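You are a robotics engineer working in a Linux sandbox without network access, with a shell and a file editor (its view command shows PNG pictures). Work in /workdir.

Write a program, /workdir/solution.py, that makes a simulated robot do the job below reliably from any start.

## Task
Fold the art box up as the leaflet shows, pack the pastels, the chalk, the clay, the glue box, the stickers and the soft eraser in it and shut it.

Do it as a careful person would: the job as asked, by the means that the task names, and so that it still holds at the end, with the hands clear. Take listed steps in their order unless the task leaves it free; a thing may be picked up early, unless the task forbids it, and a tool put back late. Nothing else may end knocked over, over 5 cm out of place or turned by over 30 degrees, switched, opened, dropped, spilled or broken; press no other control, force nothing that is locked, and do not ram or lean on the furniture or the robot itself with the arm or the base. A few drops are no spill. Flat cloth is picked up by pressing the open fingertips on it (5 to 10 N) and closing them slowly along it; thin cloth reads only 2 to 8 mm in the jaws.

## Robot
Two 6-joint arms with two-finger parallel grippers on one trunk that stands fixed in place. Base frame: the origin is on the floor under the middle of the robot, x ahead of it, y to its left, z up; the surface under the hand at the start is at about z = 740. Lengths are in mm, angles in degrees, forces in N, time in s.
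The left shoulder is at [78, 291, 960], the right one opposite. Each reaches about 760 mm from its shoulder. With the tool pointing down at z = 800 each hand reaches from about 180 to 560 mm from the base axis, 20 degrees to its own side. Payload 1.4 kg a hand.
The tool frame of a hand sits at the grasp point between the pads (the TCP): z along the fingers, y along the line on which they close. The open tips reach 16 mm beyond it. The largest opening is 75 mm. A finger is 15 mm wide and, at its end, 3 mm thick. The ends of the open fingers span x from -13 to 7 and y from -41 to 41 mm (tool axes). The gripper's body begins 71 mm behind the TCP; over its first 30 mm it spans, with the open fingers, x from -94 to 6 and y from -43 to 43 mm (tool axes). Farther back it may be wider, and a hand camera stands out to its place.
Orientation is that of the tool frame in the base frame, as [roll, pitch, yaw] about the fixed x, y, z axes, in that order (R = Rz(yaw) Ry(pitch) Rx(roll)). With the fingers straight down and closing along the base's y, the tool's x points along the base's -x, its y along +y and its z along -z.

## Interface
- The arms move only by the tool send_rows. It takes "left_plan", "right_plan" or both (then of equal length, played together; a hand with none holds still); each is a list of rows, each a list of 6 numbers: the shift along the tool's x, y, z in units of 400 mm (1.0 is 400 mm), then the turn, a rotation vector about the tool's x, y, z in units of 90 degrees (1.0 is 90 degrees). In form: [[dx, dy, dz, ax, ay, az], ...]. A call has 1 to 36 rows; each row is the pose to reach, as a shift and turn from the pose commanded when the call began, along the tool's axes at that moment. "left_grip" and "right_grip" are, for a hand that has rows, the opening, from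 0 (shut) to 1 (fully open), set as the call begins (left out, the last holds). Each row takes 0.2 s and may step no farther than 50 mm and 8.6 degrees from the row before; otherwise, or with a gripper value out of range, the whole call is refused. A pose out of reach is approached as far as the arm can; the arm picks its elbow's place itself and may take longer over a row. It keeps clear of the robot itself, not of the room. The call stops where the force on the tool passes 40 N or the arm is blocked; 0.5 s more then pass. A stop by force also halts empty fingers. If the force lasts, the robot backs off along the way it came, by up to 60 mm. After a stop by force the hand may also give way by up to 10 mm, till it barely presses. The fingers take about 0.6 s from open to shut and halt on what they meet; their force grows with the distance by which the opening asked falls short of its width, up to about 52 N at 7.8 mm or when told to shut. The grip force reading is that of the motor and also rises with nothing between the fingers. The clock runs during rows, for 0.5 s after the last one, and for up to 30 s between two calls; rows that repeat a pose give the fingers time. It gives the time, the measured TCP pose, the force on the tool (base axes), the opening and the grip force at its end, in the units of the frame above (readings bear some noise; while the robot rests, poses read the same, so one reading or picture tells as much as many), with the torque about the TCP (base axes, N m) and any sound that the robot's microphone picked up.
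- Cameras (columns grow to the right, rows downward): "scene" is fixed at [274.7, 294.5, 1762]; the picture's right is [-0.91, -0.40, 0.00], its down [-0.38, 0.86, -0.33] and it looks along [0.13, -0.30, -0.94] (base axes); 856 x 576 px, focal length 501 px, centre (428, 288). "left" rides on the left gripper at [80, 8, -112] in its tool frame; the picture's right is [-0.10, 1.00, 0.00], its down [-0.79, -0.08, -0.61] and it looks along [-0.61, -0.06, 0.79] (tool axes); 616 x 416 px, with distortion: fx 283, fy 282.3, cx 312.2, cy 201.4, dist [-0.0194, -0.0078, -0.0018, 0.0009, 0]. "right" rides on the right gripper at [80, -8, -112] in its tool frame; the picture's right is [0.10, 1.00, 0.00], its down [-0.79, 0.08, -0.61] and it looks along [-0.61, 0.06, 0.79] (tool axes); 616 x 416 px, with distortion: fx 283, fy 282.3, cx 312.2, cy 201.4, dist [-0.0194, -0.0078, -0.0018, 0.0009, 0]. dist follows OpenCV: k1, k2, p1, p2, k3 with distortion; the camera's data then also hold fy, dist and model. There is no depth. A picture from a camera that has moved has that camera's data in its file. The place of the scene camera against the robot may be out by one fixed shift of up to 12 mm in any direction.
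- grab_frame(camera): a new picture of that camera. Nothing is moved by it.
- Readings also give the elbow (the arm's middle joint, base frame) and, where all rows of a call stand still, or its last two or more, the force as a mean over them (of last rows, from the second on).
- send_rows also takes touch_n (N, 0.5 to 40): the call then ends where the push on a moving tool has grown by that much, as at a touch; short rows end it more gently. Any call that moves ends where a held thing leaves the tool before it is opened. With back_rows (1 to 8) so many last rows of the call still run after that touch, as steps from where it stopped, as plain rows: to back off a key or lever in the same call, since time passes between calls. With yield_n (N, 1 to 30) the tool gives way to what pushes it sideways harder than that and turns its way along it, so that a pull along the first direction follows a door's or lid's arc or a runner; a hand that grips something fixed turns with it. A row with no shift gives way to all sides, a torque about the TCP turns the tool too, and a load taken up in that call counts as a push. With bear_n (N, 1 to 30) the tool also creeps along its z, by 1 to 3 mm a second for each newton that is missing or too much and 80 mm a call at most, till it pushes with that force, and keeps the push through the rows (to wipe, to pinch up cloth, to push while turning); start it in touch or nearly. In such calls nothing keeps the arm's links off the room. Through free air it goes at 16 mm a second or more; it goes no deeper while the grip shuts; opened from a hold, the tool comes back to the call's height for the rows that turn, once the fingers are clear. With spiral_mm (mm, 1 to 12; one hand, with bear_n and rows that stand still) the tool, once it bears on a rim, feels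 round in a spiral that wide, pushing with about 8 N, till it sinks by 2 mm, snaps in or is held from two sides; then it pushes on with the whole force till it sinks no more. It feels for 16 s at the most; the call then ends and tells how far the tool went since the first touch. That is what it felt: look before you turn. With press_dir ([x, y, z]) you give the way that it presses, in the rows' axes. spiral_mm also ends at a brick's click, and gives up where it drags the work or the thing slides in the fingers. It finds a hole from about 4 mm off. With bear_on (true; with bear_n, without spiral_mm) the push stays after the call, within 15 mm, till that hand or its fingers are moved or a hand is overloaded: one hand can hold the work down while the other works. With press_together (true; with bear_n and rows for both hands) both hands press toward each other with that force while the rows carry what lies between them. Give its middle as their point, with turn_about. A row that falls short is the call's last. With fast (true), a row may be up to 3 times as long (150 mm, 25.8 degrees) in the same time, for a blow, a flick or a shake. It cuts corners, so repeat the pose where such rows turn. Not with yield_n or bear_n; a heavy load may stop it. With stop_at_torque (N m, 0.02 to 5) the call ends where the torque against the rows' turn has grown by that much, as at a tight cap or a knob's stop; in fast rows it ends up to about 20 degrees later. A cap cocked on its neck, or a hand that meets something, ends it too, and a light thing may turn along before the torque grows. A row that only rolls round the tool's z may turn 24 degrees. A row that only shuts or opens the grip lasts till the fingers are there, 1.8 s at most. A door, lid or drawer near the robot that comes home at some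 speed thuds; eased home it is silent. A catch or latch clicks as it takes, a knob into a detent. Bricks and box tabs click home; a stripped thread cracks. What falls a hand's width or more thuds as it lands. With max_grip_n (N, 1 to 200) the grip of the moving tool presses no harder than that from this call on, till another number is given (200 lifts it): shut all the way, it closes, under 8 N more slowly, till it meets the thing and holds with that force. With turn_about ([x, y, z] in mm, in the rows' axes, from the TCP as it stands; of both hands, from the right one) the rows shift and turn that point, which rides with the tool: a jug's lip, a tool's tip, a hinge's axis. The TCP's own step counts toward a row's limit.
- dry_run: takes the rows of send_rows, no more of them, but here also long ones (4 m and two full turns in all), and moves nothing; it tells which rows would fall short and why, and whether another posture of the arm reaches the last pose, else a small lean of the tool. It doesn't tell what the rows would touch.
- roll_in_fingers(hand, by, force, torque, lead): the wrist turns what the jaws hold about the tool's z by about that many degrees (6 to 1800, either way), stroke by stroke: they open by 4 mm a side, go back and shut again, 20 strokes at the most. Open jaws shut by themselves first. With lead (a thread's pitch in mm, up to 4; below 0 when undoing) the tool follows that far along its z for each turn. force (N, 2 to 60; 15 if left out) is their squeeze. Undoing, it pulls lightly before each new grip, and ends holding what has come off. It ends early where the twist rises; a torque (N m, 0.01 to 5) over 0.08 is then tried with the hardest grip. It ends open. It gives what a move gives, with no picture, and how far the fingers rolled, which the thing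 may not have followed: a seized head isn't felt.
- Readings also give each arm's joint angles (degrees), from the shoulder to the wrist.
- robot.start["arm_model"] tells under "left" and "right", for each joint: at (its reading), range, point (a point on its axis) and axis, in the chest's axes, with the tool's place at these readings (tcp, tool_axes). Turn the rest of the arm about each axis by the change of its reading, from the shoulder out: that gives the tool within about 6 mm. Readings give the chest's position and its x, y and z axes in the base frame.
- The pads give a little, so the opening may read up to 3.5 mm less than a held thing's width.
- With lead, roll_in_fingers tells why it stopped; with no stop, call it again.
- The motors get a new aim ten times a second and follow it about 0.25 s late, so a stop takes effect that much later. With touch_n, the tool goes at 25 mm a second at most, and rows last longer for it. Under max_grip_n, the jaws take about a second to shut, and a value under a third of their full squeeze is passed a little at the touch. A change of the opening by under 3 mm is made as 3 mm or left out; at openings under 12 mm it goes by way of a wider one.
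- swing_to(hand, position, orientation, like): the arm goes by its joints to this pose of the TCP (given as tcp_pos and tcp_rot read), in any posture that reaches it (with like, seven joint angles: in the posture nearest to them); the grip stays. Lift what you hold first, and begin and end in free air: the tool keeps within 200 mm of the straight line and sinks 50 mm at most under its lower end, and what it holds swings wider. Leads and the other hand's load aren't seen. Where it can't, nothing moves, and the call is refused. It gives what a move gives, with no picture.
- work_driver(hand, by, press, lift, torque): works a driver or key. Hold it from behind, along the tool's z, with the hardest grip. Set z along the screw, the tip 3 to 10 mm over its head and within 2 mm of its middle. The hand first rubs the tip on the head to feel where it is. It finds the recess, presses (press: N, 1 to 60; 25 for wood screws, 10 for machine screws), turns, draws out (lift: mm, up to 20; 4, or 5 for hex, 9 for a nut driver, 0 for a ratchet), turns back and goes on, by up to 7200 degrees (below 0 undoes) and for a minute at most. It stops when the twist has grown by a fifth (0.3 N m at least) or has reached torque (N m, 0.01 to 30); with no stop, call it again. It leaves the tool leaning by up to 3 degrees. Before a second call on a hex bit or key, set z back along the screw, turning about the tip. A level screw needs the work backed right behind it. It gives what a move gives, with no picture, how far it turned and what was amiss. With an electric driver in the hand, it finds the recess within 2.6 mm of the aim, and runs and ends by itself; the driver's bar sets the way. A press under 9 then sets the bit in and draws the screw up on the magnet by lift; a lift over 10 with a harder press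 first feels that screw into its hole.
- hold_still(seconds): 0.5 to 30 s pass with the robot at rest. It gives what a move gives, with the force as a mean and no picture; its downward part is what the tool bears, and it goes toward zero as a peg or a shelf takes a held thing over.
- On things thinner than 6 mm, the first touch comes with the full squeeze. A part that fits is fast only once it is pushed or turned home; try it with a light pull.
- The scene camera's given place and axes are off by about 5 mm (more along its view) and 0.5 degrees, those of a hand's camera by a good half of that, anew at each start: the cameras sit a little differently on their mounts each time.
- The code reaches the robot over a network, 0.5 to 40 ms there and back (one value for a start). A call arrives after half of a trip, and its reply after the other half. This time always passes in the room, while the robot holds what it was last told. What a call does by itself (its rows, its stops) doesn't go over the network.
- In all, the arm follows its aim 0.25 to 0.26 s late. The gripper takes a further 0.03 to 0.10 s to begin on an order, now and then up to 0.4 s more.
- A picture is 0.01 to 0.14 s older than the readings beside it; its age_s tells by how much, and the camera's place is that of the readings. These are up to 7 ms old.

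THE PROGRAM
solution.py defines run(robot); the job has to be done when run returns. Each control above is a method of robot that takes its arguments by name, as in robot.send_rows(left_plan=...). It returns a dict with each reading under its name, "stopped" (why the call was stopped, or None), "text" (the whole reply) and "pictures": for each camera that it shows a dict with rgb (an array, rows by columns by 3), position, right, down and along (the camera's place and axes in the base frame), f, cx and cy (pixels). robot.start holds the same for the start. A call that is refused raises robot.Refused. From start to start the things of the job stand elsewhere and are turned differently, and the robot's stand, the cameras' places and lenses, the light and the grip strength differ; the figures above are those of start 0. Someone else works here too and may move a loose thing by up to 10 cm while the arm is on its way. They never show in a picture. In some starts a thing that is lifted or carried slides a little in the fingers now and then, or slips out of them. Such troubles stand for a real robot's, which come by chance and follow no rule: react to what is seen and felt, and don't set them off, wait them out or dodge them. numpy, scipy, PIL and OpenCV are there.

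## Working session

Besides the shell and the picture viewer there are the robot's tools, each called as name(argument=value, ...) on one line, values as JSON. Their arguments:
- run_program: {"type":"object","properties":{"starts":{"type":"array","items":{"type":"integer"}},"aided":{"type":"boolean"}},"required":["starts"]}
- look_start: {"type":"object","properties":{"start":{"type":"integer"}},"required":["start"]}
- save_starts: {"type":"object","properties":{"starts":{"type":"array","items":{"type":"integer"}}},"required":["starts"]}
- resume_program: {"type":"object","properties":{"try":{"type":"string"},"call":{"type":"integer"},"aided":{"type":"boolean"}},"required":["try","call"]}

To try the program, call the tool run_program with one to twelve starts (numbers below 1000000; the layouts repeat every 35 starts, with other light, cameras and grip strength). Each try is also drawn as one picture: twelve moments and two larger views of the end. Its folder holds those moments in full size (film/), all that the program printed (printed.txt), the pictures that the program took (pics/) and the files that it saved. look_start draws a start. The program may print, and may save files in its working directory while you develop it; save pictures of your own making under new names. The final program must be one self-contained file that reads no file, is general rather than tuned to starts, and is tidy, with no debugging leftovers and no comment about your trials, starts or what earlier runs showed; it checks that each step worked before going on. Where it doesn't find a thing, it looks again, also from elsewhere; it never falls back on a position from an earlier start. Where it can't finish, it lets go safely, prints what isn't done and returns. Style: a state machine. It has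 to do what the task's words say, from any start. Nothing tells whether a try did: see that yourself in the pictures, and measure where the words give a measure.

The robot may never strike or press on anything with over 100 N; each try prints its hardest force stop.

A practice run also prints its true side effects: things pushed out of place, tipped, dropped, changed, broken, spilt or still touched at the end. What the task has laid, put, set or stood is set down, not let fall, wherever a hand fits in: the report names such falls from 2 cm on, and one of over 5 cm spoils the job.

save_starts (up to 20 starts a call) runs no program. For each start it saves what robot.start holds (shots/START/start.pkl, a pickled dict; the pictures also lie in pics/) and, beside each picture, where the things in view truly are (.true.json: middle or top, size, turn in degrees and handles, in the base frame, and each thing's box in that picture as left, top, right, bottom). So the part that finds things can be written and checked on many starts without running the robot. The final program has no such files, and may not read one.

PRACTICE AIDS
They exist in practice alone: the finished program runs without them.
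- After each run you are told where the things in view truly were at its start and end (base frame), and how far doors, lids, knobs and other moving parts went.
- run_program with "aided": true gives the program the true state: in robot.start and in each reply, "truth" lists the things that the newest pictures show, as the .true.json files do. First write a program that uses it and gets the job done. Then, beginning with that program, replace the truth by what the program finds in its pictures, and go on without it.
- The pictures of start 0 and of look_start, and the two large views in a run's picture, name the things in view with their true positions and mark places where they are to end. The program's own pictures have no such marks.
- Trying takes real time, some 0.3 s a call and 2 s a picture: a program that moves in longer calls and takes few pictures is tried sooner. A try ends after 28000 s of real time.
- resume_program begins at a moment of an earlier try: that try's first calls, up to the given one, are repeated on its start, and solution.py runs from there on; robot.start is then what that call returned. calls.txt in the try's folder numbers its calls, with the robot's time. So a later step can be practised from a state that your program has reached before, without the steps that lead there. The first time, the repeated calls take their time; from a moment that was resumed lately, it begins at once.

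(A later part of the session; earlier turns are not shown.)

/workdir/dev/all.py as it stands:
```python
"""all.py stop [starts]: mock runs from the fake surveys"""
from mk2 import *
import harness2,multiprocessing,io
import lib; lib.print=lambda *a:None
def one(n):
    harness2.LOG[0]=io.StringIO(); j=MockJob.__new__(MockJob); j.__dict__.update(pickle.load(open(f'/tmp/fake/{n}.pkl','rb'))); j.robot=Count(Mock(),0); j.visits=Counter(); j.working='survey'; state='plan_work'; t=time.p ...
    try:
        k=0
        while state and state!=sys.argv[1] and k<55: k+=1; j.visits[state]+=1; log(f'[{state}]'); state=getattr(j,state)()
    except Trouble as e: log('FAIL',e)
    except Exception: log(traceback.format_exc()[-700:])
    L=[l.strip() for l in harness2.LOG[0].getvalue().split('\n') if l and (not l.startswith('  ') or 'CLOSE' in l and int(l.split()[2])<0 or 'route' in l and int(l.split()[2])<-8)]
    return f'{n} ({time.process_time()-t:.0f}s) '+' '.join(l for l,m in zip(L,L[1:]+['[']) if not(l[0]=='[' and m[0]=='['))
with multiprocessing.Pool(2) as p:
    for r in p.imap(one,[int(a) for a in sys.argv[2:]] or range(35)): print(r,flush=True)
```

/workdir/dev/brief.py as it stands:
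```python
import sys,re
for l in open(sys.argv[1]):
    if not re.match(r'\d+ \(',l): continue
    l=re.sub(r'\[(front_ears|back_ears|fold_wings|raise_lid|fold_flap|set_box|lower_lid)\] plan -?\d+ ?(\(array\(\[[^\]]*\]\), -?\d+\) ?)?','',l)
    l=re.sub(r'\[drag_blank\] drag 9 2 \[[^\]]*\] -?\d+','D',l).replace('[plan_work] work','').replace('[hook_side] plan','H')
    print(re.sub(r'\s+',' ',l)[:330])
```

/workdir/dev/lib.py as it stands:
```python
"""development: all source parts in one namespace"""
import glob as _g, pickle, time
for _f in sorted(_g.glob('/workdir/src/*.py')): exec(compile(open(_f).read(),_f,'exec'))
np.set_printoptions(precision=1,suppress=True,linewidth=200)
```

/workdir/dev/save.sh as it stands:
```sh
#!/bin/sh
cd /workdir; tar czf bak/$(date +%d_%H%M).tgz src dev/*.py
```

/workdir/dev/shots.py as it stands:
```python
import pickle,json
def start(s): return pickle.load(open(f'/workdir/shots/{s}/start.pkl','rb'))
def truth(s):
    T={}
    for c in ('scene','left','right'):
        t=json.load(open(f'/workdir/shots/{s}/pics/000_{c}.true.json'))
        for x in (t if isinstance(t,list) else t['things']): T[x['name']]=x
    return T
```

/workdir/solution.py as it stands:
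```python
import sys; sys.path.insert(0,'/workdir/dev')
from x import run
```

```bash
cd /workdir/dev; ls /tmp/fake | wc -l; (timeout 570 python3 all.py raise_sides > /tmp/all.txt); python3 brief.py /tmp/all.txt
```

```text
37
0 (5s) 0.5 [415. -34.] -20 [(415, -34, -20)] {'pastels', 'chalk'} ['pastels', 'chalk'] 30 D H 7 
1 (4s) 12.7 [400. -50.] -20 [(424, -50, -20)] set() [] 0 D H 7 
2 (4s) 7.7 [415. -82.] -20 [(427, -82, -20)] {'chalk'} ['chalk'] 0 D H 7 
3 (5s) 6.2 [400. -34.] -15 [(400, -34, -15)] {'chalk'} ['chalk'] 0 D D H 7 
4 (12s) -19.7 [ 400. -130.] -15 [(410, -328, -15), (400, -130, -15)] {'clay', 'pastels', 'chalk'} ['pastels', 'clay'] 0 draw pastels [653. 64.] [566. 14.] D [drag_blank] drag 8 2 [ 402. -168.] -15 CLOSE right -48 [-61.5 75.6 1.4] D H 7 
5 (6s) 8.7 [400. -50.] -20 [(393, -33, -20), (400, -50, -20)] {'soft eraser'} ['soft eraser'] 0 D H 7 
6 (4s) 7.6 [400. -50.] -20 [(400, -50, -20)] {'pastels'} ['pastels'] 0 D H 7 
7 (5s) -11.7 [ 400. -130.] -15 [(279, -276, -28), (400, -130, -15)] {'clay'} [] 0 D D D CLOSE right -13 [137.2 118.4 1.4] H 7 
8 (4s) 9.6 [385. -50.] -10 [(385, -50, -10)] set() [] 0 D CLOSE left -35 [58.9 27.1 1.4] H 7 
9 (4s) 5.8 [415. -66.] -20 [(415, -66, -20)] {'clay'} ['clay'] 30 D H 7 
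10 (6s) 3.8 [400. -66.] -20 [(406, -152, -6), (400, -66, -20)] {'clay', 'pastels'} ['clay'] 0 D D H 7 
11 (4s) 9.7 [415. -66.] -20 [(415, -66, -20)] set() [] 30 D H 7 
12 (4s) 8.7 [400. -50.] -20 [(424, -50, -20)] {'chalk'} ['chalk'] 0 D H 7 
13 (4s) 3.0 [ 400. -114.] -10 [(400, -114, -10)] set() [] 0 D H 7 
14 (4s) 9.7 [400. -50.] -15 [(436, -50, -15)] set() ['chalk'] 0 D H 7 
15 (5s) 4.4 [400. -82.] -15 [(436, -82, -15)] {'clay'} ['clay', 'soft eraser'] 0 D H 7 
16 (7s) 3.7 [400. -82.] -20 [(469, -139, -9), (424, -82, -20)] {'soft eraser', 'pastels'} ['soft eraser'] 0 D D H 7 
17 (5s) 9.0 [400. -66.] -15 [(400, -66, -15)] set() ['soft eraser'] 0 D D H 7 
18 (5s) 10.2 [400. -2.] -20 [(424, -2, -20)] set() ['chalk'] 0 D H 7 
19 (4s) 3.0 [415. -98.] -15 [(415, -98, -15)] {'clay'} ['clay'] 0 D H 7 
20 (4s) 5.8 [400. -98.] -20 [(424, -98, -20)] {'pastels'} ['pastels'] 0 D H 7 
21 (7s) 6.7 [400. -50.] -20 [(472, -76, 5), (424, -50, -20)] {'clay'} ['pastels', 'clay'] 0 D D H 7 
22 (5s) 6.0 [400. -82.] -20 [(400, -82, -20)] {'clay'} ['clay'] 0 D D H 7 
23 (4s) 8.3 [415. -66.] -20 [(427, -66, -20)] {'soft eraser'} ['soft eraser'] 0 D H 7 
24 (4s) -6.3 [415. -50.] -20 [(415, -50, -20)] {'pastels', 'chalk'} ['pastels', 'chalk'] 60 D H 7 
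25 (4s) 6.0 [400. -98.] -20 [(424, -98, -20)] {'stickers'} ['stickers'] 0 D H 7 
26 (3s) 9.4 [385. -82.] -10 [(385, -82, -10)] set() [] 0 D H 7 
27 (3s) 9.9 [400. -82.] -25 [(424, -82, -25)] set() [] 0 D H 7 
28 (5s) 2.5 [415. -98.] -15 [(415, -98, -15)] {'soft eraser'} ['soft eraser'] 0 D D H 7 
29 (5s) 7.2 [415. -82.] -20 [(414, -59, 12), (415, -82, -20)] set() [] 0 D D H 7 
30 (5s) 8.7 [415. -50.] -20 [(478, -72, -10), (427, -50, -20)] {'pastels'} ['pastels'] 0 D D H 7 
31 (4s) 5.3 [415. -50.] -20 [(415, -50, -20)] {'pastels'} ['pastels'] 60 D H 7 
32 (7s) 7.3 [400. -50.] -20 [(427, -46, 3), (424, -50, -20)] {'stickers'} ['stickers'] 0 D D H 7 
33 (5s) 6.8 [385. -98.] -10 [(385, -98, -10)] set() ['glue box'] 0 D H 7 
34 (4s) -2.7 [415. -34.] -20 [(415, -34, -20)] {'glue box'} ['glue box'] 60 D H 7 
```

```bash
cd /workdir; grep "^==" runs/063_start6/log.txt | head -20; cd dev; python3 mk2.py back_ears front_ears 063_start6 | tail -20
```

```text
== plan_work at call 48, 74 s, cpu 21.9
== drag_blank at call 50, 84 s, cpu 3.1
== drag_blank at call 62, 105 s, cpu 1.1
== hook_side at call 67, 109 s, cpu 0.2
== carry_blank at call 83, 147 s, cpu 0.2
== raise_sides at call 91, 162 s, cpu 0.4
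== raise_sides at call 103, 197 s, cpu 0.5
== raise_sides at call 111, 215 s, cpu 0.4
== front_ears at call 111, 215 s, cpu 0.0
== front_ears at call 124, 240 s, cpu 0.5
== front_ears at call 136, 258 s, cpu 0.6
== front_ears at call 148, 279 s, cpu 0.6
== front_ears at call 160, 293 s, cpu 0.6
== front_ears at call 172, 307 s, cpu 0.5
== front_ears at call 184, 322 s, cpu 0.5
== front_ears at call 196, 336 s, cpu 0.5
== front_ears at call 208, 350 s, cpu 0.5
== recover at call 208, 350 s, cpu 0.1
== front_ears at call 220, 366 s, cpu 0.7
== recover at call 226, 377 s, cpu 0.1Traceback (most recent call last):
  File "/workdir/dev/mk2.py", line 33, in <module>
    f=max(glob.glob(f'/workdir/runs/{sys.argv[3] if len(sys.argv)>3 else "*"}/k2_{sys.argv[2]}_*.pkl'),key=os.path.getmtime); ck=pickle.load(open(f,'rb')); os.utime(f)
ValueError: max() iterable argument is empty
```

```bash
cd /workdir; ls runs/063_start6 | head -20; ls runs/*/k2_* 2>/dev/null | wc -l; du -sh runs; ls runs/063_start10 | head; sed -n '/front_ears at call 111/,/recover at call 226/p' runs/063_start6/log.txt | cut -c1-220 | grep -v "evidence" | head -60
```

```text
calls.txt
film.png
k2_carry_blank_146.70.pkl
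k2_drag_blank_104.80.pkl
k2_drag_blank_83.60.pkl
k2_plan_work_74.50.pkl
log.txt
printed.txt
snap_00.pkl
snap_00.png
snap_01.pkl
snap_01.png
snap_02.pkl
snap_02.png
snap_03.pkl
snap_03.png
snap_04.pkl
snap_04.png
snap_05.pkl
snap_05.png
124
9.2G	runs
calls.txt
film.png
k2_carry_blank_221.70.pkl
k2_check_lid_943.90.pkl
k2_drag_blank_181.40.pkl
k2_drag_blank_92.70.pkl
k2_plan_work_83.40.pkl
log.txt
printed.txt
snap_00.pkl
== front_ears at call 111, 215 s, cpu 0.0
plan 12
  grip: r tip [ 128.7 -114.3   35.2] err [0.4 2.8 2. ] [ 0.3 -0.3 -0.1] F [0.6 1.2 0.9] w 2.2
  bent: r tip [ 79.8 -47.4  34.9] err [2.1 0.1 1.3] [-0.3 -0.7  0.4] F [0.9 0.9 0.9] w 2.2
SNAP 6 far_front_ear 0.84 [381. -69.] -25 err [-1.3  0.4 -0.2] tilt 0 ffe=86
== front_ears at call 124, 240 s, cpu 0.5
plan -27
  grip: r tip [-127.1 -114.2   34.2] err [2.1 2.4 1.2] [ 0.3 -0.  -0.1] F [ 0.5 -2.2  0.3] w 2.1
  bent: r tip [-59.5 -85.   34.8] err [-0.3  2.   0.6] [ 0.3  0.1 -0.3] F [-0.5  0.2  1.3] w 2.1
SNAP 7 near_front_ear 0.81 [380. -69.] -25 err [-1.6  0.2 -0.1] tilt 0 nfe=42
== front_ears at call 136, 258 s, cpu 0.6
plan -11
  grip: r tip [ -71.9 -114.4   34.5] err [1.8 1.  0.5] [ 0.3 -0.6 -0.1] F [ 0.9 -0.3 -0.2] w 2.1
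  bent: r tip [-58.7 -74.9  36. ] err [1.1 0.8 1.7] [ 0.1 -0.4 -0.8] F [-0.8 -2.1  1.4] w 2.1
SNAP 8 near_front_ear 0.84 [380. -69.] -25 err [-1.   0.4 -0.1] tilt 0 nfe=48
== front_ears at call 148, 279 s, cpu 0.6
plan -11
  grip: r tip [ -68.  -111.2   34. ] err [1.6 0.5 0.4] [ 0.3 -0.2  0.1] F [ 0.1 -2.3  1. ] w 2.2
  bent: r tip [-58.4 -75.   35.5] err [1.  0.7 1.8] [ 0.1 -0.3 -0.9] F [0.9 0.2 0.2] w 2.1
SNAP 9 near_front_ear 0.84 [380. -69.] -25 err [-0.8  0.3 -0.2] tilt 0 nfe=51
== front_ears at call 160, 293 s, cpu 0.6
plan -11
  grip: r tip [ -66.1 -110.    34.4] err [2.2 0.3 0.8] [0.5 0.  0.3] F [ 1.  -1.2  0.6] w 2.2
  bent: r tip [-57.9 -75.1  35.8] err [1.4 0.7 2.2] [ 0.  -0.3 -1.2] F [-0.5 -1.   0.4] w 2.1
SNAP 10 near_front_ear 0.84 [380. -69.] -25 err [-0.6  0.3 -0. ] tilt 0 nfe=53
== front_ears at call 172, 307 s, cpu 0.5
plan -11
  grip: r tip [ -66.9 -107.8   32.5] err [ 0.7  1.4 -1.2] [ 0.4 -0.1  0.1] F [ 0.8 -1.9  1.5] w 2.2
  bent: r tip [-59.3 -75.6  33.4] err [ 0.2  0.1 -0.5] [-0.1 -0.4 -0.7] F [-2.  -0.9 -1.1] w 2.1
SNAP 11 near_front_ear 0.83 [380. -69.] -25 err [-0.6  0.4 -0.2] tilt 0 nfe=54
== front_ears at call 184, 322 s, cpu 0.5
plan -11
  grip: r tip [ -66.3 -107.7   35. ] err [0.9 0.9 1.2] [ 0.5 -0.1  0.2] F [ 0.7 -1.8  1.5] w 2.2
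  bent: r tip [-59.  -75.7  36.1] err [0.5 0.  2.2] [ 0.1 -0.3 -1.2] F [-0.1  0.2  0.6] w 2.1
SNAP 12 near_front_ear 0.84 [379. -69.] -25 err [-1.   0.2 -0.1] tilt 0 nfe=55
== front_ears at call 196, 336 s, cpu 0.5
plan -11
  grip: r tip [ -66.2 -107.1   35.3] err [0.6 1.  1.5] [ 0.5 -0.2 -0. ] F [ 0.1 -0.4  0.8] w 2.2
  bent: r tip [-59.  -75.2  36.1] err [0.5 0.6 2.3] [ 0.1 -0.2 -1.1] F [1.  0.2 2.1] w 2.1
SNAP 13 near_front_ear 0.84 [379. -69.] -25 err [-0.6  0.5  0. ] tilt 0 nfe=55
== front_ears at call 208, 350 s, cpu 0.5
PRINT front_ears: the right hand cannot reach its work
== recover at call 208, 350 s, cpu 0.1
SNAP 14 far_front_ear near_front_ear 0.87 [379. -70.] -25 err [-0.  -0.6 -0.3] tilt 0 ffe=88/86 nfe=56
SNAP 15 far_front_ear near_front_ear 0.85 [379. -70.] -25 err [-0.4 -0.1 -0. ] tilt 0 near=90/87 ffe=88 nfe=56
== front_ears at call 220, 366 s, cpu 0.7
PRINT front_ears: the right hand cannot reach its work
== recover at call 226, 377 s, cpu 0.1
```

```bash
cd /workdir; ls -laS runs/063_start10 | head -5; ls -la runs/063_start10/k2*; cd dev; python3 mk2.py -; cat ../solution.py; cat g.sh t.sh
```

```text
total 229588
-rw-r--r--   1 agent agent 4478885 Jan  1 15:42 k2_drag_blank_181.40.pkl
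-rw-r--r--   1 agent agent 4478870 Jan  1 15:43 k2_carry_blank_221.70.pkl
-rw-r--r--   1 agent agent 4478717 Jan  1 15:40 k2_drag_blank_92.70.pkl
-rw-r--r--   1 agent agent 4478413 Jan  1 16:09 k2_check_lid_943.90.pkl
-rw-r--r-- 1 agent agent 4478870 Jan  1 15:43 runs/063_start10/k2_carry_blank_221.70.pkl
-rw-r--r-- 1 agent agent 4478413 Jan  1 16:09 runs/063_start10/k2_check_lid_943.90.pkl
-rw-r--r-- 1 agent agent 4478885 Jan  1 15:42 runs/063_start10/k2_drag_blank_181.40.pkl
-rw-r--r-- 1 agent agent 4478717 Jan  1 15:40 runs/063_start10/k2_drag_blank_92.70.pkl
-rw-r--r-- 1 agent agent 4478015 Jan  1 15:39 runs/063_start10/k2_plan_work_83.40.pkl
import sys; sys.path.insert(0,'/workdir/dev')
from harness2 import *
def run(robot): launch(robot,None)
# g.sh RUN START: the log without noise
grep -v -E '^( {4,}[^ >]|  File|Traceback|lib.Trouble)' /workdir/runs/$1_start$2/log.txt | grep -v -E "^   >> \['stops so far: [0-9]+, the hardest at [0-9]+ N'\]" | sed -e "s/; the commanded pose is now the measured one//" -e "s/ (the readings are from after the stop)//" | cut -c1-${3:-200}
# t.sh RUN N starts...: the last N log lines without traceback
r=$1; n=$2; shift; shift
for s in "$@"; do echo "--- $s"; grep -v -E '^( {4,}[^ >]|  File|Traceback|lib.Trouble)' /workdir/runs/${r}_start$s/log.txt | tail -$n | cut -c1-210; done
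```

```bash
cd /workdir; rm -f runs/0[0-5]*/k2_*.pkl runs/0[0-5]*/snap_*.png; du -sh runs; sh dev/save.sh
```

```text
8.6G	runs
```

run_program(starts=[4,7,6,15,8,12,0,2,3,13,14,17], aided=true)

```text
start 4: the program ran to its end; ended at 1315 s after 872 calls; force stops 0; side effects: art clay on the floor; picture: runs/069_start4/film.png
truly, at the start (base frame, mm): art box middle [420.0, -366.0, 741.0], turned -38.0 degrees; pastels middle [653.0, 64.0, 748.0], turned 143.0 degrees; art box inside top [421.0, -365.0, 743.0], turned -38.0 degrees; chalk middle [702.0, -84.0, 750.0], turned 128.0 degrees; clay middle [505.0, 8.0, 749.0], turned -29.0 degrees; glue box middle [88.0, -512.0, 750.0], turned -110.0 degrees; stickers middle [216.0, -611.0, 750.0], turned -5.0 degrees; soft eraser middle [337.0, -622.0, 748.0], turned -35.0 degrees; art box left front ear middle [250.0, -377.0, 741.0], turned to -0.0 degrees (shut 90.0, open 0.0); art box left side middle [319.0, -288.0, 741.0], turned to 0.0 degrees (shut 90.0, open 0.0); art box front wall middle [351.0, -456.0, 741.0], turned to -0.0 degrees (shut 90.0, open 0.0); art box wall top middle [333.0, -480.0, 741.0], turned to -0.0 degrees (shut 90.0, open 0.0); art box inner wall middle [315.0, -503.0, 741.0], turned to -0.0 degrees (shut 90.0, open 0.0); art box left back ear middle [388.0, -199.0, 741.0], turned to 0.0 degrees (shut 90.0, open 0.0); art box back wall middle [489.0, -277.0, 741.0], turned to -0.0 degrees (shut 90.0, open 0.0); art box right front ear middle [453.0, -534.0, 741.0], turned to -0.0 degrees (shut 90.0, open 0.0)
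truly, at the end (base frame, mm): art box middle [446.0, -158.0, 741.0], turned 10.0 degrees; pastels middle [456.0, -103.0, 751.0], turned -168.0 degrees; art box inside top [446.0, -157.0, 743.0], turned 10.0 degrees; chalk middle [467.0, -103.0, 770.0], turned -164.0 degrees; clay middle [430.0, 150.0, 9.0], turned -72.0 degrees; glue box middle [390.0, -168.0, 769.0], turned -81.0 degrees; stickers middle [470.0, -195.0, 753.0], turned 99.0 degrees; art box wall top middle [460.0, -241.0, 795.0], turned to 87.6 degrees (shut 90.0, open 0.0); art box lid flap middle [398.0, 124.0, 839.0], turned to 76.2 degrees (shut 90.0, open 0.0); art box left side middle [346.0, -175.0, 768.0], turned to 89.6 degrees (shut 90.0, open 0.0); art box front wall middle [461.0, -244.0, 768.0], turned to 89.5 degrees (shut 90.0, open 0.0); art box inner wall middle [460.0, -237.0, 769.0], turned to 91.7 degrees (shut 90.0, open 0.0); art box left back ear middle [361.0, -88.0, 768.0], turned to 89.6 degrees (shut 90.0, open 0.0); art box left lid wing middle [315.0, 31.0, 809.0], turned to 88.1 degrees (shut 90.0, open 0.0); art box lid middle [411.0, 51.0, 789.0], turned to -0.9 degrees (shut 90.0, open 0.0); art box right side middle [546.0, -141.0, 768.0], turned to 90.0 degrees (shut 90.0, open 0.0)
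truly, parts that move: art box left front ear turns from 90 (shut) to 0 (open) degrees: -0 at the start, -77 to 139.2 on the way, 89.6 at the end; art box left side turns from 90 (shut) to 0 (open) degrees: 0 at the start, 0 to 160.8 on the way, 89.6 at the end; art box front wall turns from 90 (shut) to 0 (open) degrees: -0 at the start, -0 to 90.5 on the way, 89.5 at the end; art box wall top turns from 90 (shut) to 0 (open) degrees: -0 at the start, -0 to 97.5 on the way, 87.6 at the end; art box inner wall turns from 90 (shut) to 0 (open) degrees: -0 at the start, -0 to 120.2 on the way, 91.7 at the end; art box left back ear turns from 90 (shut) to 0 (open) degrees: 0 at the start, -77 to 172 on the way, 89.6 at the end; art box back wall turns from 90 (shut) to 0 (open) degrees: -0 at the start, -2.1 to 81 on the way, 21 at the end; art box right front ear turns from 90 (shut) to 0 (open) degrees: -0 at the start, -74.3 to 128.4 on the way, 89.6 at the end

start 7: the program ran to its end; ended at 1378 s after 914 calls; force stops 1, the hardest at 50 N; side effects: none; picture: runs/069_start7/film.png
truly, at the start (base frame, mm): art box middle [358.0, -341.0, 741.0], turned -66.0 degrees; pastels middle [771.0, -144.0, 748.0], turned -113.0 degrees; art box inside top [360.0, -340.0, 743.0], turned -66.0 degrees; chalk middle [713.0, 35.0, 750.0], turned -68.0 degrees; clay middle [643.0, -70.0, 749.0], turned -38.0 degrees; glue box middle [379.0, -687.0, 750.0], turned -41.0 degrees; stickers middle [67.0, -482.0, 750.0], turned 125.0 degrees; soft eraser middle [321.0, -582.0, 748.0], turned 133.0 degrees; art box inner wall middle [200.0, -410.0, 741.0], turned to -0.0 degrees (shut 90.0, open 0.0); art box right front ear middle [307.0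, -503.0, 741.0], turned to -0.0 degrees (shut 90.0, open 0.0); art box wall top middle [227.0, -399.0, 741.0], turned to -0.0 degrees (shut 90.0, open 0.0); art box front wall middle [255.0, -387.0, 741.0], turned to -0.0 degrees (shut 90.0, open 0.0); art box right side middle [410.0, -458.0, 741.0], turned to 0.0 degrees (shut 90.0, open 0.0); art box left front ear middle [204.0, -269.0, 741.0], turned to -0.0 degrees (shut 90.0, open 0.0); art box left side middle [306.0, -224.0, 741.0], turned to 0.0 degrees (shut 90.0, open 0.0)
truly, at the end (base frame, mm): art box middle [422.0, -156.0, 741.0], turned -5.0 degrees; pastels middle [388.0, -126.0, 751.0], turned 178.0 degrees; art box inside top [422.0, -154.0, 743.0], turned -5.0 degrees; chalk middle [387.0, -127.0, 770.0], turned -12.0 degrees; clay middle [381.0, -191.0, 752.0], turned -6.0 degrees; glue box middle [467.0, -163.0, 753.0], turned 85.0 degrees; stickers middle [67.0, -482.0, 750.0], turned 125.0 degrees; soft eraser middle [387.0, -194.0, 769.0], turned 173.0 degrees; art box wall top middle [415.0, -239.0, 795.0], turned to 89.5 degrees (shut 90.0, open 0.0); art box left front ear middle [343.0, -232.0, 768.0], turned to 89.6 degrees (shut 90.0, open 0.0); art box front wall middle [414.0, -242.0, 768.0], turned to 89.5 degrees (shut 90.0, open 0.0); art box inner wall middle [415.0, -235.0, 769.0], turned to 89.7 degrees (shut 90.0, open 0.0); art box left side middle [321.0, -147.0, 768.0], turned to 89.6 degrees (shut 90.0, open 0.0); art box lid flap middle [450.0, 141.0, 811.0], turned to 76.2 degrees (shut 90.0, open 0.0); art box left lid wing middle [345.0, 69.0, 792.0], turned to 87.7 degrees (shut 90.0, open 0.0); art box left back ear middle [358.0, -66.0, 768.0], turned to 89.9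 degrees (shut 90.0, open 0.0)
truly, parts that move: art box inner wall turns from 90 (shut) to 0 (open) degrees: -0 at the start, -0 to 120.2 on the way, 89.7 at the end; art box right front ear turns from 90 (shut) to 0 (open) degrees: -0 at the start, -76.8 to 146.1 on the way, 89.6 at the end; art box wall top turns from 90 (shut) to 0 (open) degrees: -0 at the start, -0 to 97.3 on the way, 89.5 at the end; art box front wall turns from 90 (shut) to 0 (open) degrees: -0 at the start, -0 to 90.5 on the way, 89.5 at the end; art box right side turns from 90 (shut) to 0 (open) degrees: 0 at the start, 0 to 160.8 on the way, 89.4 at the end; art box left front ear turns from 90 (shut) to 0 (open) degrees: -0 at the start, -78.6 to 145.1 on the way, 89.6 at the end; art box left side turns from 90 (shut) to 0 (open) degrees: 0 at the start, 0 to 161.2 on the way, 89.6 at the end; art box left back ear turns from 90 (shut) to 0 (open) degrees: 0 at the start, -78.6 to 172 on the way, 89.9 at the end

start 6: the program ran to its end; ended at 867 s after 477 calls; force stops 0; side effects: none; picture: runs/069_start6/film.png
truly, at the start (base frame, mm): art box middle [364.0, -77.0, 741.0], turned -25.0 degrees; pastels middle [409.0, 345.0, 748.0], turned 141.0 degrees; art box inside top [365.0, -75.0, 743.0], turned -25.0 degrees; chalk middle [275.0, 279.0, 750.0], turned 171.0 degrees; clay middle [665.0, 237.0, 749.0], turned -148.0 degrees; glue box middle [327.0, -342.0, 750.0], turned -31.0 degrees; stickers middle [458.0, -423.0, 750.0], turned 173.0 degrees; soft eraser middle [491.0, -295.0, 748.0], turned -179.0 degrees; art box wall top middle [304.0, -207.0, 741.0], turned to -0.0 degrees (shut 90.0, open 0.0); art box inner wall middle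 [291.0, -233.0, 741.0], turned to -0.0 degrees (shut 90.0, open 0.0); art box front wall middle [316.0, -180.0, 741.0], turned to -0.0 degrees (shut 90.0, open 0.0); art box right front ear middle [433.0, -233.0, 741.0], turned to -0.0 degrees (shut 90.0, open 0.0); art box left front ear middle [200.0, -125.0, 741.0], turned to -0.0 degrees (shut 90.0, open 0.0); art box right side middle [480.0, -131.0, 741.0], turned to 0.0 degrees (shut 90.0, open 0.0); art box left side middle [248.0, -23.0, 741.0], turned to 0.0 degrees (shut 90.0, open 0.0); art box back wall middle [412.0, 26.0, 741.0], turned to -0.0 degrees (shut 90.0, open 0.0)
truly, at the end (base frame, mm): art box wall top middle [411.0, -172.0, 795.0], turned to 78.2 degrees (shut 90.0, open 0.0); art box front wall middle [411.0, -175.0, 768.0], turned to 89.6 degrees (shut 90.0, open 0.0); art box inner wall middle [410.0, -168.0, 770.0], turned to 100.9 degrees (shut 90.0, open 0.0); art box lid flap middle [409.0, -164.0, 767.0], turned to 85.7 degrees (shut 90.0, open 0.0); art box left side middle [297.0, -106.0, 768.0], turned to 89.7 degrees (shut 90.0, open 0.0); art box left lid wing middle [300.0, -101.0, 771.0], turned to 88.3 degrees (shut 90.0, open 0.0); art box lid middle [396.0, -82.0, 792.0], turned to 94.1 degrees (shut 90.0, open 0.0); art box right lid wing middle [493.0, -70.0, 771.0], turned to 88.5 degrees (shut 90.0, open 0.0); art box right side middle [498.0, -73.0, 768.0], turned to 89.7 degrees (shut 90.0, open 0.0); art box back wall middle [383.0, -3.0, 768.0], turned to 87.7 degrees (shut 90.0, open 0.0)
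truly, parts that move: art box wall top turns from 90 (shut) to 0 (open) degrees: -0 at the start, -0 to 92.2 on the way, 78.2 at the end; art box inner wall turns from 90 (shut) to 0 (open) degrees: -0 at the start, -0 to 120.2 on the way, 100.9 at the end; art box front wall turns from 90 (shut) to 0 (open) degrees: -0 at the start, -0 to 90.5 on the way, 89.6 at the end; art box right front ear turns from 90 (shut) to 0 (open) degrees: -0 at the start, -73 to 145.7 on the way, 89.6 at the end; art box left front ear turns from 90 (shut) to 0 (open) degrees: -0 at the start, -77.6 to 144.6 on the way, 89.6 at the end; art box right side turns from 90 (shut) to 0 (open) degrees: 0 at the start, 0 to 160.1 on the way, 89.7 at the end; art box left side turns from 90 (shut) to 0 (open) degrees: 0 at the start, 0 to 161 on the way, 89.7 at the end; art box back wall turns from 90 (shut) to 0 (open) degrees: -0 at the start, -2 to 90.5 on the way, 87.7 at the end

start 15: the program ran to its end; ended at 963 s after 535 calls; force stops 0; side effects: none; picture: runs/069_start15/film.png
truly, at the start (base frame, mm): art box middle [398.0, -75.0, 741.0], turned 10.0 degrees; pastels middle [432.0, 431.0, 748.0], turned -141.0 degrees; art box inside top [398.0, -73.0, 743.0], turned 10.0 degrees; chalk middle [446.0, 319.0, 750.0], turned -176.0 degrees; clay middle [551.0, 182.0, 749.0], turned 129.0 degrees; glue box middle [322.0, -381.0, 750.0], turned 33.0 degrees; stickers middle [505.0, -386.0, 750.0], turned 54.0 degrees; soft eraser middle [516.0, -298.0, 748.0], turned 26.0 degrees; art box front wall middle [418.0, -187.0, 741.0], turned to -0.0 degrees (shut 90.0, open 0.0); art box left front ear middle [291.0, -208.0, 741.0], turned to -0.0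 degrees (shut 90.0, open 0.0); art box wall top middle [423.0, -216.0, 741.0], turned to -0.0 degrees (shut 90.0, open 0.0); art box inner wall middle [428.0, -245.0, 741.0], turned to -0.0 degrees (shut 90.0, open 0.0); art box left side middle [272.0, -97.0, 741.0], turned to 0.0 degrees (shut 90.0, open 0.0); art box right front ear middle [544.0, -164.0, 741.0], turned to -0.0 degrees (shut 90.0, open 0.0); art box right side middle [525.0, -53.0, 741.0], turned to 0.0 degrees (shut 90.0, open 0.0); art box back wall middle [379.0, 37.0, 741.0], turned to -0.0 degrees (shut 90.0, open 0.0)
truly, at the end (base frame, mm): art box wall top middle [412.0, -147.0, 795.0], turned to 80.4 degrees (shut 90.0, open 0.0); art box front wall middle [413.0, -150.0, 768.0], turned to 89.5 degrees (shut 90.0, open 0.0); art box inner wall middle [411.0, -144.0, 770.0], turned to 98.7 degrees (shut 90.0, open 0.0); art box lid flap middle [411.0, -139.0, 766.0], turned to 85.2 degrees (shut 90.0, open 0.0); art box left side middle [297.0, -83.0, 768.0], turned to 89.8 degrees (shut 90.0, open 0.0); art box left lid wing middle [301.0, -78.0, 770.0], turned to 91.0 degrees (shut 90.0, open 0.0); art box lid middle [396.0, -58.0, 791.0], turned to 94.6 degrees (shut 90.0, open 0.0); art box back wall middle [382.0, 21.0, 768.0], turned to 87.7 degrees (shut 90.0, open 0.0); art box right lid wing middle [493.0, -43.0, 770.0], turned to 88.1 degrees (shut 90.0, open 0.0); art box right side middle [497.0, -47.0, 768.0], turned to 89.7 degrees (shut 90.0, open 0.0)
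truly, parts that move: art box front wall turns from 90 (shut) to 0 (open) degrees: -0 at the start, -0 to 90.5 on the way, 89.5 at the end; art box left front ear turns from 90 (shut) to 0 (open) degrees: -0 at the start, -77.6 to 145.2 on the way, 89.6 at the end; art box wall top turns from 90 (shut) to 0 (open) degrees: -0 at the start, -0 to 97.4 on the way, 80.4 at the end; art box inner wall turns from 90 (shut) to 0 (open) degrees: -0 at the start, -0 to 120.1 on the way, 98.7 at the end; art box left side turns from 90 (shut) to 0 (open) degrees: 0 at the start, 0 to 161 on the way, 89.8 at the end; art box right front ear turns from 90 (shut) to 0 (open) degrees: -0 at the start, -55.4 to 145.4 on the way, 89.6 at the end; art box right side turns from 90 (shut) to 0 (open) degrees: 0 at the start, 0 to 155.2 on the way, 89.7 at the end; art box back wall turns from 90 (shut) to 0 (open) degrees: -0 at the start, -2.1 to 90.5 on the way, 87.7 at the end

start 8: the program ran to its end; ended at 928 s after 523 calls; force stops 0; side effects: none; picture: runs/069_start8/film.png
truly, at the start (base frame, mm): art box middle [410.0, -90.0, 741.0], turned 152.0 degrees; pastels middle [650.0, 228.0, 748.0], turned -2.0 degrees; art box inside top [409.0, -92.0, 743.0], turned 152.0 degrees; chalk middle [373.0, 310.0, 750.0], turned -175.0 degrees; clay middle [471.0, 400.0, 749.0], turned -46.0 degrees; glue box middle [653.0, -434.0, 750.0], turned -18.0 degrees; stickers middle [511.0, -399.0, 750.0], turned -99.0 degrees; soft eraser middle [573.0, -313.0, 748.0], turned -29.0 degrees; art box lid flap middle [258.0, -377.0, 741.0], turned to 0.0 degrees (shut 90.0, open 0.0); art box lid middle [306.0, -286.0, 741.0], turned to 0.0 degrees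 (shut 90.0, open 0.0); art box left lid wing middle [408.0, -344.0, 741.0], turned to 0.0 degrees (shut 90.0, open 0.0); art box right lid wing middle [201.0, -234.0, 741.0], turned to 0.0 degrees (shut 90.0, open 0.0); art box back wall middle [357.0, -190.0, 741.0], turned to -0.0 degrees (shut 90.0, open 0.0); art box left back ear middle [470.0, -250.0, 741.0], turned to 0.0 degrees (shut 90.0, open 0.0); art box right back ear middle [244.0, -130.0, 741.0], turned to 0.0 degrees (shut 90.0, open 0.0); art box right front ear middle [349.0, 69.0, 741.0], turned to -0.0 degrees (shut 90.0, open 0.0)
truly, at the end (base frame, mm): art box middle [374.0, 37.0, 741.0], turned 171.0 degrees; art box wall top middle [387.0, 119.0, 795.0], turned to 82.4 degrees (shut 90.0, open 0.0); art box front wall middle [388.0, 123.0, 768.0], turned to 89.5 degrees (shut 90.0, open 0.0); art box inner wall middle [387.0, 116.0, 769.0], turned to 96.7 degrees (shut 90.0, open 0.0); art box back wall middle [360.0, -50.0, 768.0], turned to 87.7 degrees (shut 90.0, open 0.0); art box right side middle [273.0, 53.0, 768.0], turned to 89.7 degrees (shut 90.0, open 0.0); art box right lid wing middle [278.0, 48.0, 771.0], turned to 91.2 degrees (shut 90.0, open 0.0); art box lid middle [373.0, 30.0, 792.0], turned to 94.0 degrees (shut 90.0, open 0.0); art box right back ear middle [289.0, -34.0, 768.0], turned to 89.5 degrees (shut 90.0, open 0.0); art box left side middle [474.0, 21.0, 768.0], turned to 89.7 degrees (shut 90.0, open 0.0)
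truly, parts that move: art box lid flap turns from 90 (shut) to 0 (open) degrees: 0 at the start, -0.3 to 149.4 on the way, 85.8 at the end; art box lid turns from 90 (shut) to 0 (open) degrees: 0 at the start, -2 to 94.6 on the way, 94 at the end; art box left lid wing turns from 90 (shut) to 0 (open) degrees: 0 at the start, -0.3 to 150.2 on the way, 88.3 at the end; art box right lid wing turns from 90 (shut) to 0 (open) degrees: 0 at the start, -0.1 to 155.1 on the way, 91.2 at the end; art box back wall turns from 90 (shut) to 0 (open) degrees: -0 at the start, -2.1 to 90.5 on the way, 87.7 at the end; art box left back ear turns from 90 (shut) to 0 (open) degrees: 0 at the start, -76.2 to 172 on the way, 90.5 at the end; art box right back ear turns from 90 (shut) to 0 (open) degrees: 0 at the start, -78 to 172 on the way, 89.5 at the end; art box right front ear turns from 90 (shut) to 0 (open) degrees: -0 at the start, -39.5 to 145 on the way, 89.6 at the end

start 12: the program ran to its end; ended at 922 s after 490 calls; force stops 0; side effects: none; picture: runs/069_start12/film.png
truly, at the start (base frame, mm): art box middle [472.0, -49.0, 741.0], turned 26.0 degrees; pastels middle [367.0, 434.0, 748.0], turned 89.0 degrees; art box inside top [471.0, -48.0, 743.0], turned 26.0 degrees; chalk middle [509.0, 328.0, 750.0], turned -125.0 degrees; clay middle [672.0, 400.0, 749.0], turned 109.0 degrees; glue box middle [669.0, -236.0, 750.0], turned -176.0 degrees; stickers middle [702.0, -348.0, 750.0], turned 87.0 degrees; soft eraser middle [531.0, -335.0, 748.0], turned 107.0 degrees; art box left front ear middle [406.0, -206.0, 741.0], turned to -0.0 degrees (shut 90.0, open 0.0); art box left side middle [357.0, -105.0, 741.0], turned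 to 0.0 degrees (shut 90.0, open 0.0); art box front wall middle [521.0, -151.0, 741.0], turned to -0.0 degrees (shut 90.0, open 0.0); art box left back ear middle [308.0, -4.0, 741.0], turned to 0.0 degrees (shut 90.0, open 0.0); art box wall top middle [534.0, -178.0, 741.0], turned to -0.0 degrees (shut 90.0, open 0.0); art box inner wall middle [547.0, -205.0, 741.0], turned to -0.0 degrees (shut 90.0, open 0.0); art box back wall middle [423.0, 53.0, 741.0], turned to -0.0 degrees (shut 90.0, open 0.0); art box left lid wing middle [268.0, 102.0, 741.0], turned to 0.0 degrees (shut 90.0, open 0.0)
truly, at the end (base frame, mm): art box inside top [372.0, -40.0, 743.0], turned 10.0 degrees; art box wall top middle [387.0, -124.0, 795.0], turned to 83.9 degrees (shut 90.0, open 0.0); art box front wall middle [387.0, -127.0, 768.0], turned to 89.5 degrees (shut 90.0, open 0.0); art box inner wall middle [386.0, -120.0, 769.0], turned to 95.3 degrees (shut 90.0, open 0.0); art box lid flap middle [385.0, -116.0, 766.0], turned to 85.2 degrees (shut 90.0, open 0.0); art box left side middle [272.0, -59.0, 768.0], turned to 89.7 degrees (shut 90.0, open 0.0); art box left lid wing middle [276.0, -54.0, 770.0], turned to 88.3 degrees (shut 90.0, open 0.0); art box back wall middle [358.0, 45.0, 768.0], turned to 87.8 degrees (shut 90.0, open 0.0); art box lid middle [371.0, -35.0, 791.0], turned to 94.6 degrees (shut 90.0, open 0.0); art box right lid wing middle [467.0, -21.0, 770.0], turned to 90.9 degrees (shut 90.0, open 0.0); art box right side middle [473.0, -24.0, 768.0], turned to 89.7 degrees (shut 90.0, open 0.0)
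truly, parts that move: art box left front ear turns from 90 (shut) to 0 (open) degrees: -0 at the start, -78 to 145.5 on the way, 89.6 at the end; art box left side turns from 90 (shut) to 0 (open) degrees: 0 at the start, 0 to 161.1 on the way, 89.7 at the end; art box front wall turns from 90 (shut) to 0 (open) degrees: -0 at the start, -0 to 90.5 on the way, 89.5 at the end; art box left back ear turns from 90 (shut) to 0 (open) degrees: 0 at the start, -78 to 172 on the way, 89.5 at the end; art box wall top turns from 90 (shut) to 0 (open) degrees: -0 at the start, -0 to 97.4 on the way, 83.9 at the end; art box inner wall turns from 90 (shut) to 0 (open) degrees: -0 at the start, -0 to 120 on the way, 95.3 at the end; art box back wall turns from 90 (shut) to 0 (open) degrees: -0 at the start, -2.1 to 90.5 on the way, 87.8 at the end; art box left lid wing turns from 90 (shut) to 0 (open) degrees: 0 at the start, 0 to 150.6 on the way, 88.3 at the end

start 0: the program ran to its end; ended at 856 s after 475 calls; force stops 0; side effects: none; picture: runs/069_start0/film.png
truly, at the start (base frame, mm): art box middle [523.0, -47.0, 741.0], turned -22.0 degrees; pastels middle [557.0, 374.0, 748.0], turned -116.0 degrees; art box inside top [524.0, -46.0, 743.0], turned -22.0 degrees; chalk middle [407.0, 266.0, 750.0], turned -54.0 degrees; clay middle [367.0, 392.0, 749.0], turned 12.0 degrees; glue box middle [397.0, -404.0, 750.0], turned 89.0 degrees; stickers middle [399.0, -304.0, 750.0], turned -73.0 degrees; soft eraser middle [659.0, -300.0, 748.0], turned -97.0 degrees; art box left front ear middle [363.0, -105.0, 741.0], turned to -0.0 degrees (shut 90.0, open 0.0); art box inner wall middle [460.0, -208.0, 741.0], turned to -0.0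 degrees (shut 90.0, open 0.0); art box wall top middle [471.0, -180.0, 741.0], turned to -0.0 degrees (shut 90.0, open 0.0); art box front wall middle [482.0, -153.0, 741.0], turned to -0.0 degrees (shut 90.0, open 0.0); art box left side middle [404.0, 0.0, 741.0], turned to 0.0 degrees (shut 90.0, open 0.0); art box left back ear middle [446.0, 104.0, 741.0], turned to 0.0 degrees (shut 90.0, open 0.0); art box right front ear middle [601.0, -199.0, 741.0], turned to -0.0 degrees (shut 90.0, open 0.0); art box left lid wing middle [497.0, 205.0, 741.0], turned to 0.0 degrees (shut 90.0, open 0.0)
truly, at the end (base frame, mm): art box wall top middle [413.0, -118.0, 795.0], turned to 83.7 degrees (shut 90.0, open 0.0); art box front wall middle [413.0, -121.0, 768.0], turned to 89.5 degrees (shut 90.0, open 0.0); art box inner wall middle [412.0, -114.0, 769.0], turned to 95.4 degrees (shut 90.0, open 0.0); art box lid flap middle [411.0, -110.0, 768.0], turned to 86.1 degrees (shut 90.0, open 0.0); art box left side middle [299.0, -52.0, 768.0], turned to 89.7 degrees (shut 90.0, open 0.0); art box back wall middle [384.0, 51.0, 768.0], turned to 87.7 degrees (shut 90.0, open 0.0); art box left lid wing middle [302.0, -48.0, 772.0], turned to 88.3 degrees (shut 90.0, open 0.0); art box lid middle [398.0, -29.0, 792.0], turned to 93.7 degrees (shut 90.0, open 0.0); art box right side middle [499.0, -19.0, 768.0], turned to 89.7 degrees (shut 90.0, open 0.0)
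truly, parts that move: art box left front ear turns from 90 (shut) to 0 (open) degrees: -0 at the start, -77.6 to 145.1 on the way, 89.6 at the end; art box inner wall turns from 90 (shut) to 0 (open) degrees: -0 at the start, -0 to 119.9 on the way, 95.4 at the end; art box wall top turns from 90 (shut) to 0 (open) degrees: -0 at the start, -0 to 97.4 on the way, 83.7 at the end; art box front wall turns from 90 (shut) to 0 (open) degrees: -0 at the start, -0 to 90.5 on the way, 89.5 at the end; art box left side turns from 90 (shut) to 0 (open) degrees: 0 at the start, -0.1 to 161 on the way, 89.7 at the end; art box left back ear turns from 90 (shut) to 0 (open) degrees: 0 at the start, -77.5 to 172 on the way, 89.6 at the end; art box right front ear turns from 90 (shut) to 0 (open) degrees: -0 at the start, -70.7 to 146.3 on the way, 89.6 at the end; art box left lid wing turns from 90 (shut) to 0 (open) degrees: 0 at the start, 0 to 150.4 on the way, 88.3 at the end

start 2: the program ran to its end; ended at 932 s after 492 calls; force stops 0; side effects: none; picture: runs/069_start2/film.png
truly, at the start (base frame, mm): art box middle [399.0, -88.0, 741.0], turned 6.0 degrees; pastels middle [450.0, 363.0, 748.0], turned -93.0 degrees; art box inside top [399.0, -86.0, 743.0], turned 6.0 degrees; chalk middle [532.0, 271.0, 750.0], turned -74.0 degrees; clay middle [630.0, 369.0, 749.0], turned -69.0 degrees; glue box middle [565.0, -395.0, 750.0], turned -17.0 degrees; stickers middle [347.0, -390.0, 750.0], turned 85.0 degrees; soft eraser middle [431.0, -406.0, 748.0], turned -134.0 degrees; art box left side middle [272.0, -102.0, 741.0], turned to 0.0 degrees (shut 90.0, open 0.0); art box left front ear middle [284.0, -214.0, 741.0], turned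 to -0.0 degrees (shut 90.0, open 0.0); art box front wall middle [411.0, -200.0, 741.0], turned to -0.0 degrees (shut 90.0, open 0.0); art box wall top middle [415.0, -230.0, 741.0], turned to -0.0 degrees (shut 90.0, open 0.0); art box left back ear middle [259.0, 10.0, 741.0], turned to 0.0 degrees (shut 90.0, open 0.0); art box inner wall middle [418.0, -259.0, 741.0], turned to -0.0 degrees (shut 90.0, open 0.0); art box back wall middle [387.0, 25.0, 741.0], turned to -0.0 degrees (shut 90.0, open 0.0); art box lid flap middle [363.0, 235.0, 741.0], turned to 0.0 degrees (shut 90.0, open 0.0)
truly, at the end (base frame, mm): art box inside top [370.0, -36.0, 743.0], turned 9.0 degrees; art box wall top middle [384.0, -120.0, 795.0], turned to 78.4 degrees (shut 90.0, open 0.0); art box front wall middle [385.0, -123.0, 768.0], turned to 89.6 degrees (shut 90.0, open 0.0); art box inner wall middle [384.0, -116.0, 770.0], turned to 100.7 degrees (shut 90.0, open 0.0); art box lid flap middle [383.0, -112.0, 766.0], turned to 85.3 degrees (shut 90.0, open 0.0); art box back wall middle [356.0, 49.0, 768.0], turned to 87.8 degrees (shut 90.0, open 0.0); art box left side middle [270.0, -54.0, 768.0], turned to 90.0 degrees (shut 90.0, open 0.0); art box left lid wing middle [273.0, -49.0, 770.0], turned to 88.1 degrees (shut 90.0, open 0.0); art box lid middle [369.0, -31.0, 791.0], turned to 94.6 degrees (shut 90.0, open 0.0); art box right lid wing middle [465.0, -17.0, 770.0], turned to 90.7 degrees (shut 90.0, open 0.0); art box right side middle [471.0, -21.0, 768.0], turned to 89.7 degrees (shut 90.0, open 0.0)
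truly, parts that move: art box left side turns from 90 (shut) to 0 (open) degrees: 0 at the start, 0 to 161.1 on the way, 90 at the end; art box left front ear turns from 90 (shut) to 0 (open) degrees: -0 at the start, -78.2 to 144.9 on the way, 89.6 at the end; art box front wall turns from 90 (shut) to 0 (open) degrees: -0 at the start, -0 to 90.5 on the way, 89.6 at the end; art box wall top turns from 90 (shut) to 0 (open) degrees: -0 at the start, -0 to 96.8 on the way, 78.4 at the end; art box left back ear turns from 90 (shut) to 0 (open) degrees: 0 at the start, -78.2 to 172 on the way, 89.5 at the end; art box inner wall turns from 90 (shut) to 0 (open) degrees: -0 at the start, -0 to 119.8 on the way, 100.7 at the end; art box back wall turns from 90 (shut) to 0 (open) degrees: -0 at the start, -2.1 to 90.5 on the way, 87.8 at the end; art box lid flap turns from 90 (shut) to 0 (open) degrees: 0 at the start, -0.9 to 148.6 on the way, 85.3 at the end

start 3: the program ran to its end; ended at 985 s after 537 calls; force stops 0; side effects: none; picture: runs/069_start3/film.png
truly, at the start (base frame, mm): art box middle [386.0, -65.0, 741.0], turned 33.0 degrees; pastels middle [287.0, 365.0, 748.0], turned -161.0 degrees; art box inside top [385.0, -63.0, 743.0], turned 33.0 degrees; chalk middle [549.0, 138.0, 750.0], turned 64.0 degrees; clay middle [525.0, 376.0, 749.0], turned 152.0 degrees; glue box middle [523.0, -315.0, 750.0], turned -30.0 degrees; stickers middle [295.0, -345.0, 750.0], turned -108.0 degrees; soft eraser middle [560.0, -407.0, 748.0], turned -45.0 degrees; art box left front ear middle [340.0, -229.0, 741.0], turned to -0.0 degrees (shut 90.0, open 0.0); art box left side middle [278.0, -134.0, 741.0], turned to 0.0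 degrees (shut 90.0, open 0.0); art box front wall middle [448.0, -160.0, 741.0], turned to -0.0 degrees (shut 90.0, open 0.0); art box wall top middle [464.0, -185.0, 741.0], turned to -0.0 degrees (shut 90.0, open 0.0); art box inner wall middle [480.0, -210.0, 741.0], turned to -0.0 degrees (shut 90.0, open 0.0); art box left back ear middle [218.0, -40.0, 741.0], turned to 0.0 degrees (shut 90.0, open 0.0); art box back wall middle [325.0, 30.0, 741.0], turned to -0.0 degrees (shut 90.0, open 0.0); art box right front ear middle [555.0, -90.0, 741.0], turned to -0.0 degrees (shut 90.0, open 0.0)
truly, at the end (base frame, mm): art box inside top [374.0, -37.0, 743.0], turned 10.0 degrees; art box wall top middle [390.0, -121.0, 795.0], turned to 85.1 degrees (shut 90.0, open 0.0); art box front wall middle [390.0, -125.0, 768.0], turned to 89.5 degrees (shut 90.0, open 0.0); art box inner wall middle [389.0, -118.0, 769.0], turned to 94.1 degrees (shut 90.0, open 0.0); art box lid flap middle [388.0, -113.0, 766.0], turned to 85.2 degrees (shut 90.0, open 0.0); art box left side middle [275.0, -57.0, 768.0], turned to 89.7 degrees (shut 90.0, open 0.0); art box left lid wing middle [278.0, -52.0, 770.0], turned to 88.1 degrees (shut 90.0, open 0.0); art box lid middle [373.0, -32.0, 791.0], turned to 94.6 degrees (shut 90.0, open 0.0); art box back wall middle [359.0, 47.0, 768.0], turned to 87.7 degrees (shut 90.0, open 0.0); art box right lid wing middle [470.0, -17.0, 770.0], turned to 88.1 degrees (shut 90.0, open 0.0); art box right side middle [475.0, -21.0, 768.0], turned to 89.7 degrees (shut 90.0, open 0.0)
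truly, parts that move: art box left front ear turns from 90 (shut) to 0 (open) degrees: -0 at the start, -78.1 to 145.4 on the way, 89.6 at the end; art box left side turns from 90 (shut) to 0 (open) degrees: 0 at the start, 0 to 161.1 on the way, 89.7 at the end; art box front wall turns from 90 (shut) to 0 (open) degrees: -0 at the start, -0 to 90.5 on the way, 89.5 at the end; art box wall top turns from 90 (shut) to 0 (open) degrees: -0 at the start, -0 to 97.4 on the way, 85.1 at the end; art box inner wall turns from 90 (shut) to 0 (open) degrees: -0 at the start, -0 to 120.4 on the way, 94.1 at the end; art box left back ear turns from 90 (shut) to 0 (open) degrees: 0 at the start, -78.1 to 172 on the way, 90.2 at the end; art box back wall turns from 90 (shut) to 0 (open) degrees: -0 at the start, -2.1 to 90.5 on the way, 87.7 at the end; art box right front ear turns from 90 (shut) to 0 (open) degrees: -0 at the start, -76.5 to 145.4 on the way, 89.6 at the end

start 13: the program ran to its end; ended at 878 s after 471 calls; force stops 0; side effects: none; picture: runs/069_start13/film.png
truly, at the start (base frame, mm): art box middle [450.0, -109.0, 741.0], turned 6.0 degrees; pastels middle [441.0, 440.0, 748.0], turned -10.0 degrees; art box inside top [450.0, -108.0, 743.0], turned 6.0 degrees; chalk middle [491.0, 299.0, 750.0], turned 139.0 degrees; clay middle [621.0, 215.0, 749.0], turned -49.0 degrees; glue box middle [431.0, -386.0, 750.0], turned 53.0 degrees; stickers middle [711.0, -451.0, 750.0], turned 41.0 degrees; soft eraser middle [645.0, -360.0, 748.0], turned 78.0 degrees; art box left front ear middle [334.0, -234.0, 741.0], turned to -0.0 degrees (shut 90.0, open 0.0); art box front wall middle [461.0, -222.0, 741.0], turned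 to -0.0 degrees (shut 90.0, open 0.0); art box left side middle [322.0, -122.0, 741.0], turned to 0.0 degrees (shut 90.0, open 0.0); art box wall top middle [464.0, -252.0, 741.0], turned to -0.0 degrees (shut 90.0, open 0.0); art box inner wall middle [467.0, -281.0, 741.0], turned to -0.0 degrees (shut 90.0, open 0.0); art box left back ear middle [312.0, -10.0, 741.0], turned to 0.0 degrees (shut 90.0, open 0.0); art box right front ear middle [588.0, -209.0, 741.0], turned to -0.0 degrees (shut 90.0, open 0.0); art box back wall middle [439.0, 3.0, 741.0], turned to -0.0 degrees (shut 90.0, open 0.0)
truly, at the end (base frame, mm): art box wall top middle [414.0, -145.0, 795.0], turned to 85.1 degrees (shut 90.0, open 0.0); art box front wall middle [415.0, -148.0, 768.0], turned to 89.5 degrees (shut 90.0, open 0.0); art box inner wall middle [414.0, -141.0, 769.0], turned to 94.1 degrees (shut 90.0, open 0.0); art box lid flap middle [413.0, -137.0, 766.0], turned to 85.4 degrees (shut 90.0, open 0.0); art box left side middle [300.0, -79.0, 768.0], turned to 89.9 degrees (shut 90.0, open 0.0); art box left lid wing middle [303.0, -74.0, 771.0], turned to 88.1 degrees (shut 90.0, open 0.0); art box lid middle [399.0, -55.0, 791.0], turned to 94.4 degrees (shut 90.0, open 0.0); art box back wall middle [386.0, 24.0, 768.0], turned to 87.7 degrees (shut 90.0, open 0.0); art box right lid wing middle [496.0, -42.0, 771.0], turned to 88.3 degrees (shut 90.0, open 0.0); art box right side middle [501.0, -46.0, 768.0], turned to 89.7 degrees (shut 90.0, open 0.0)
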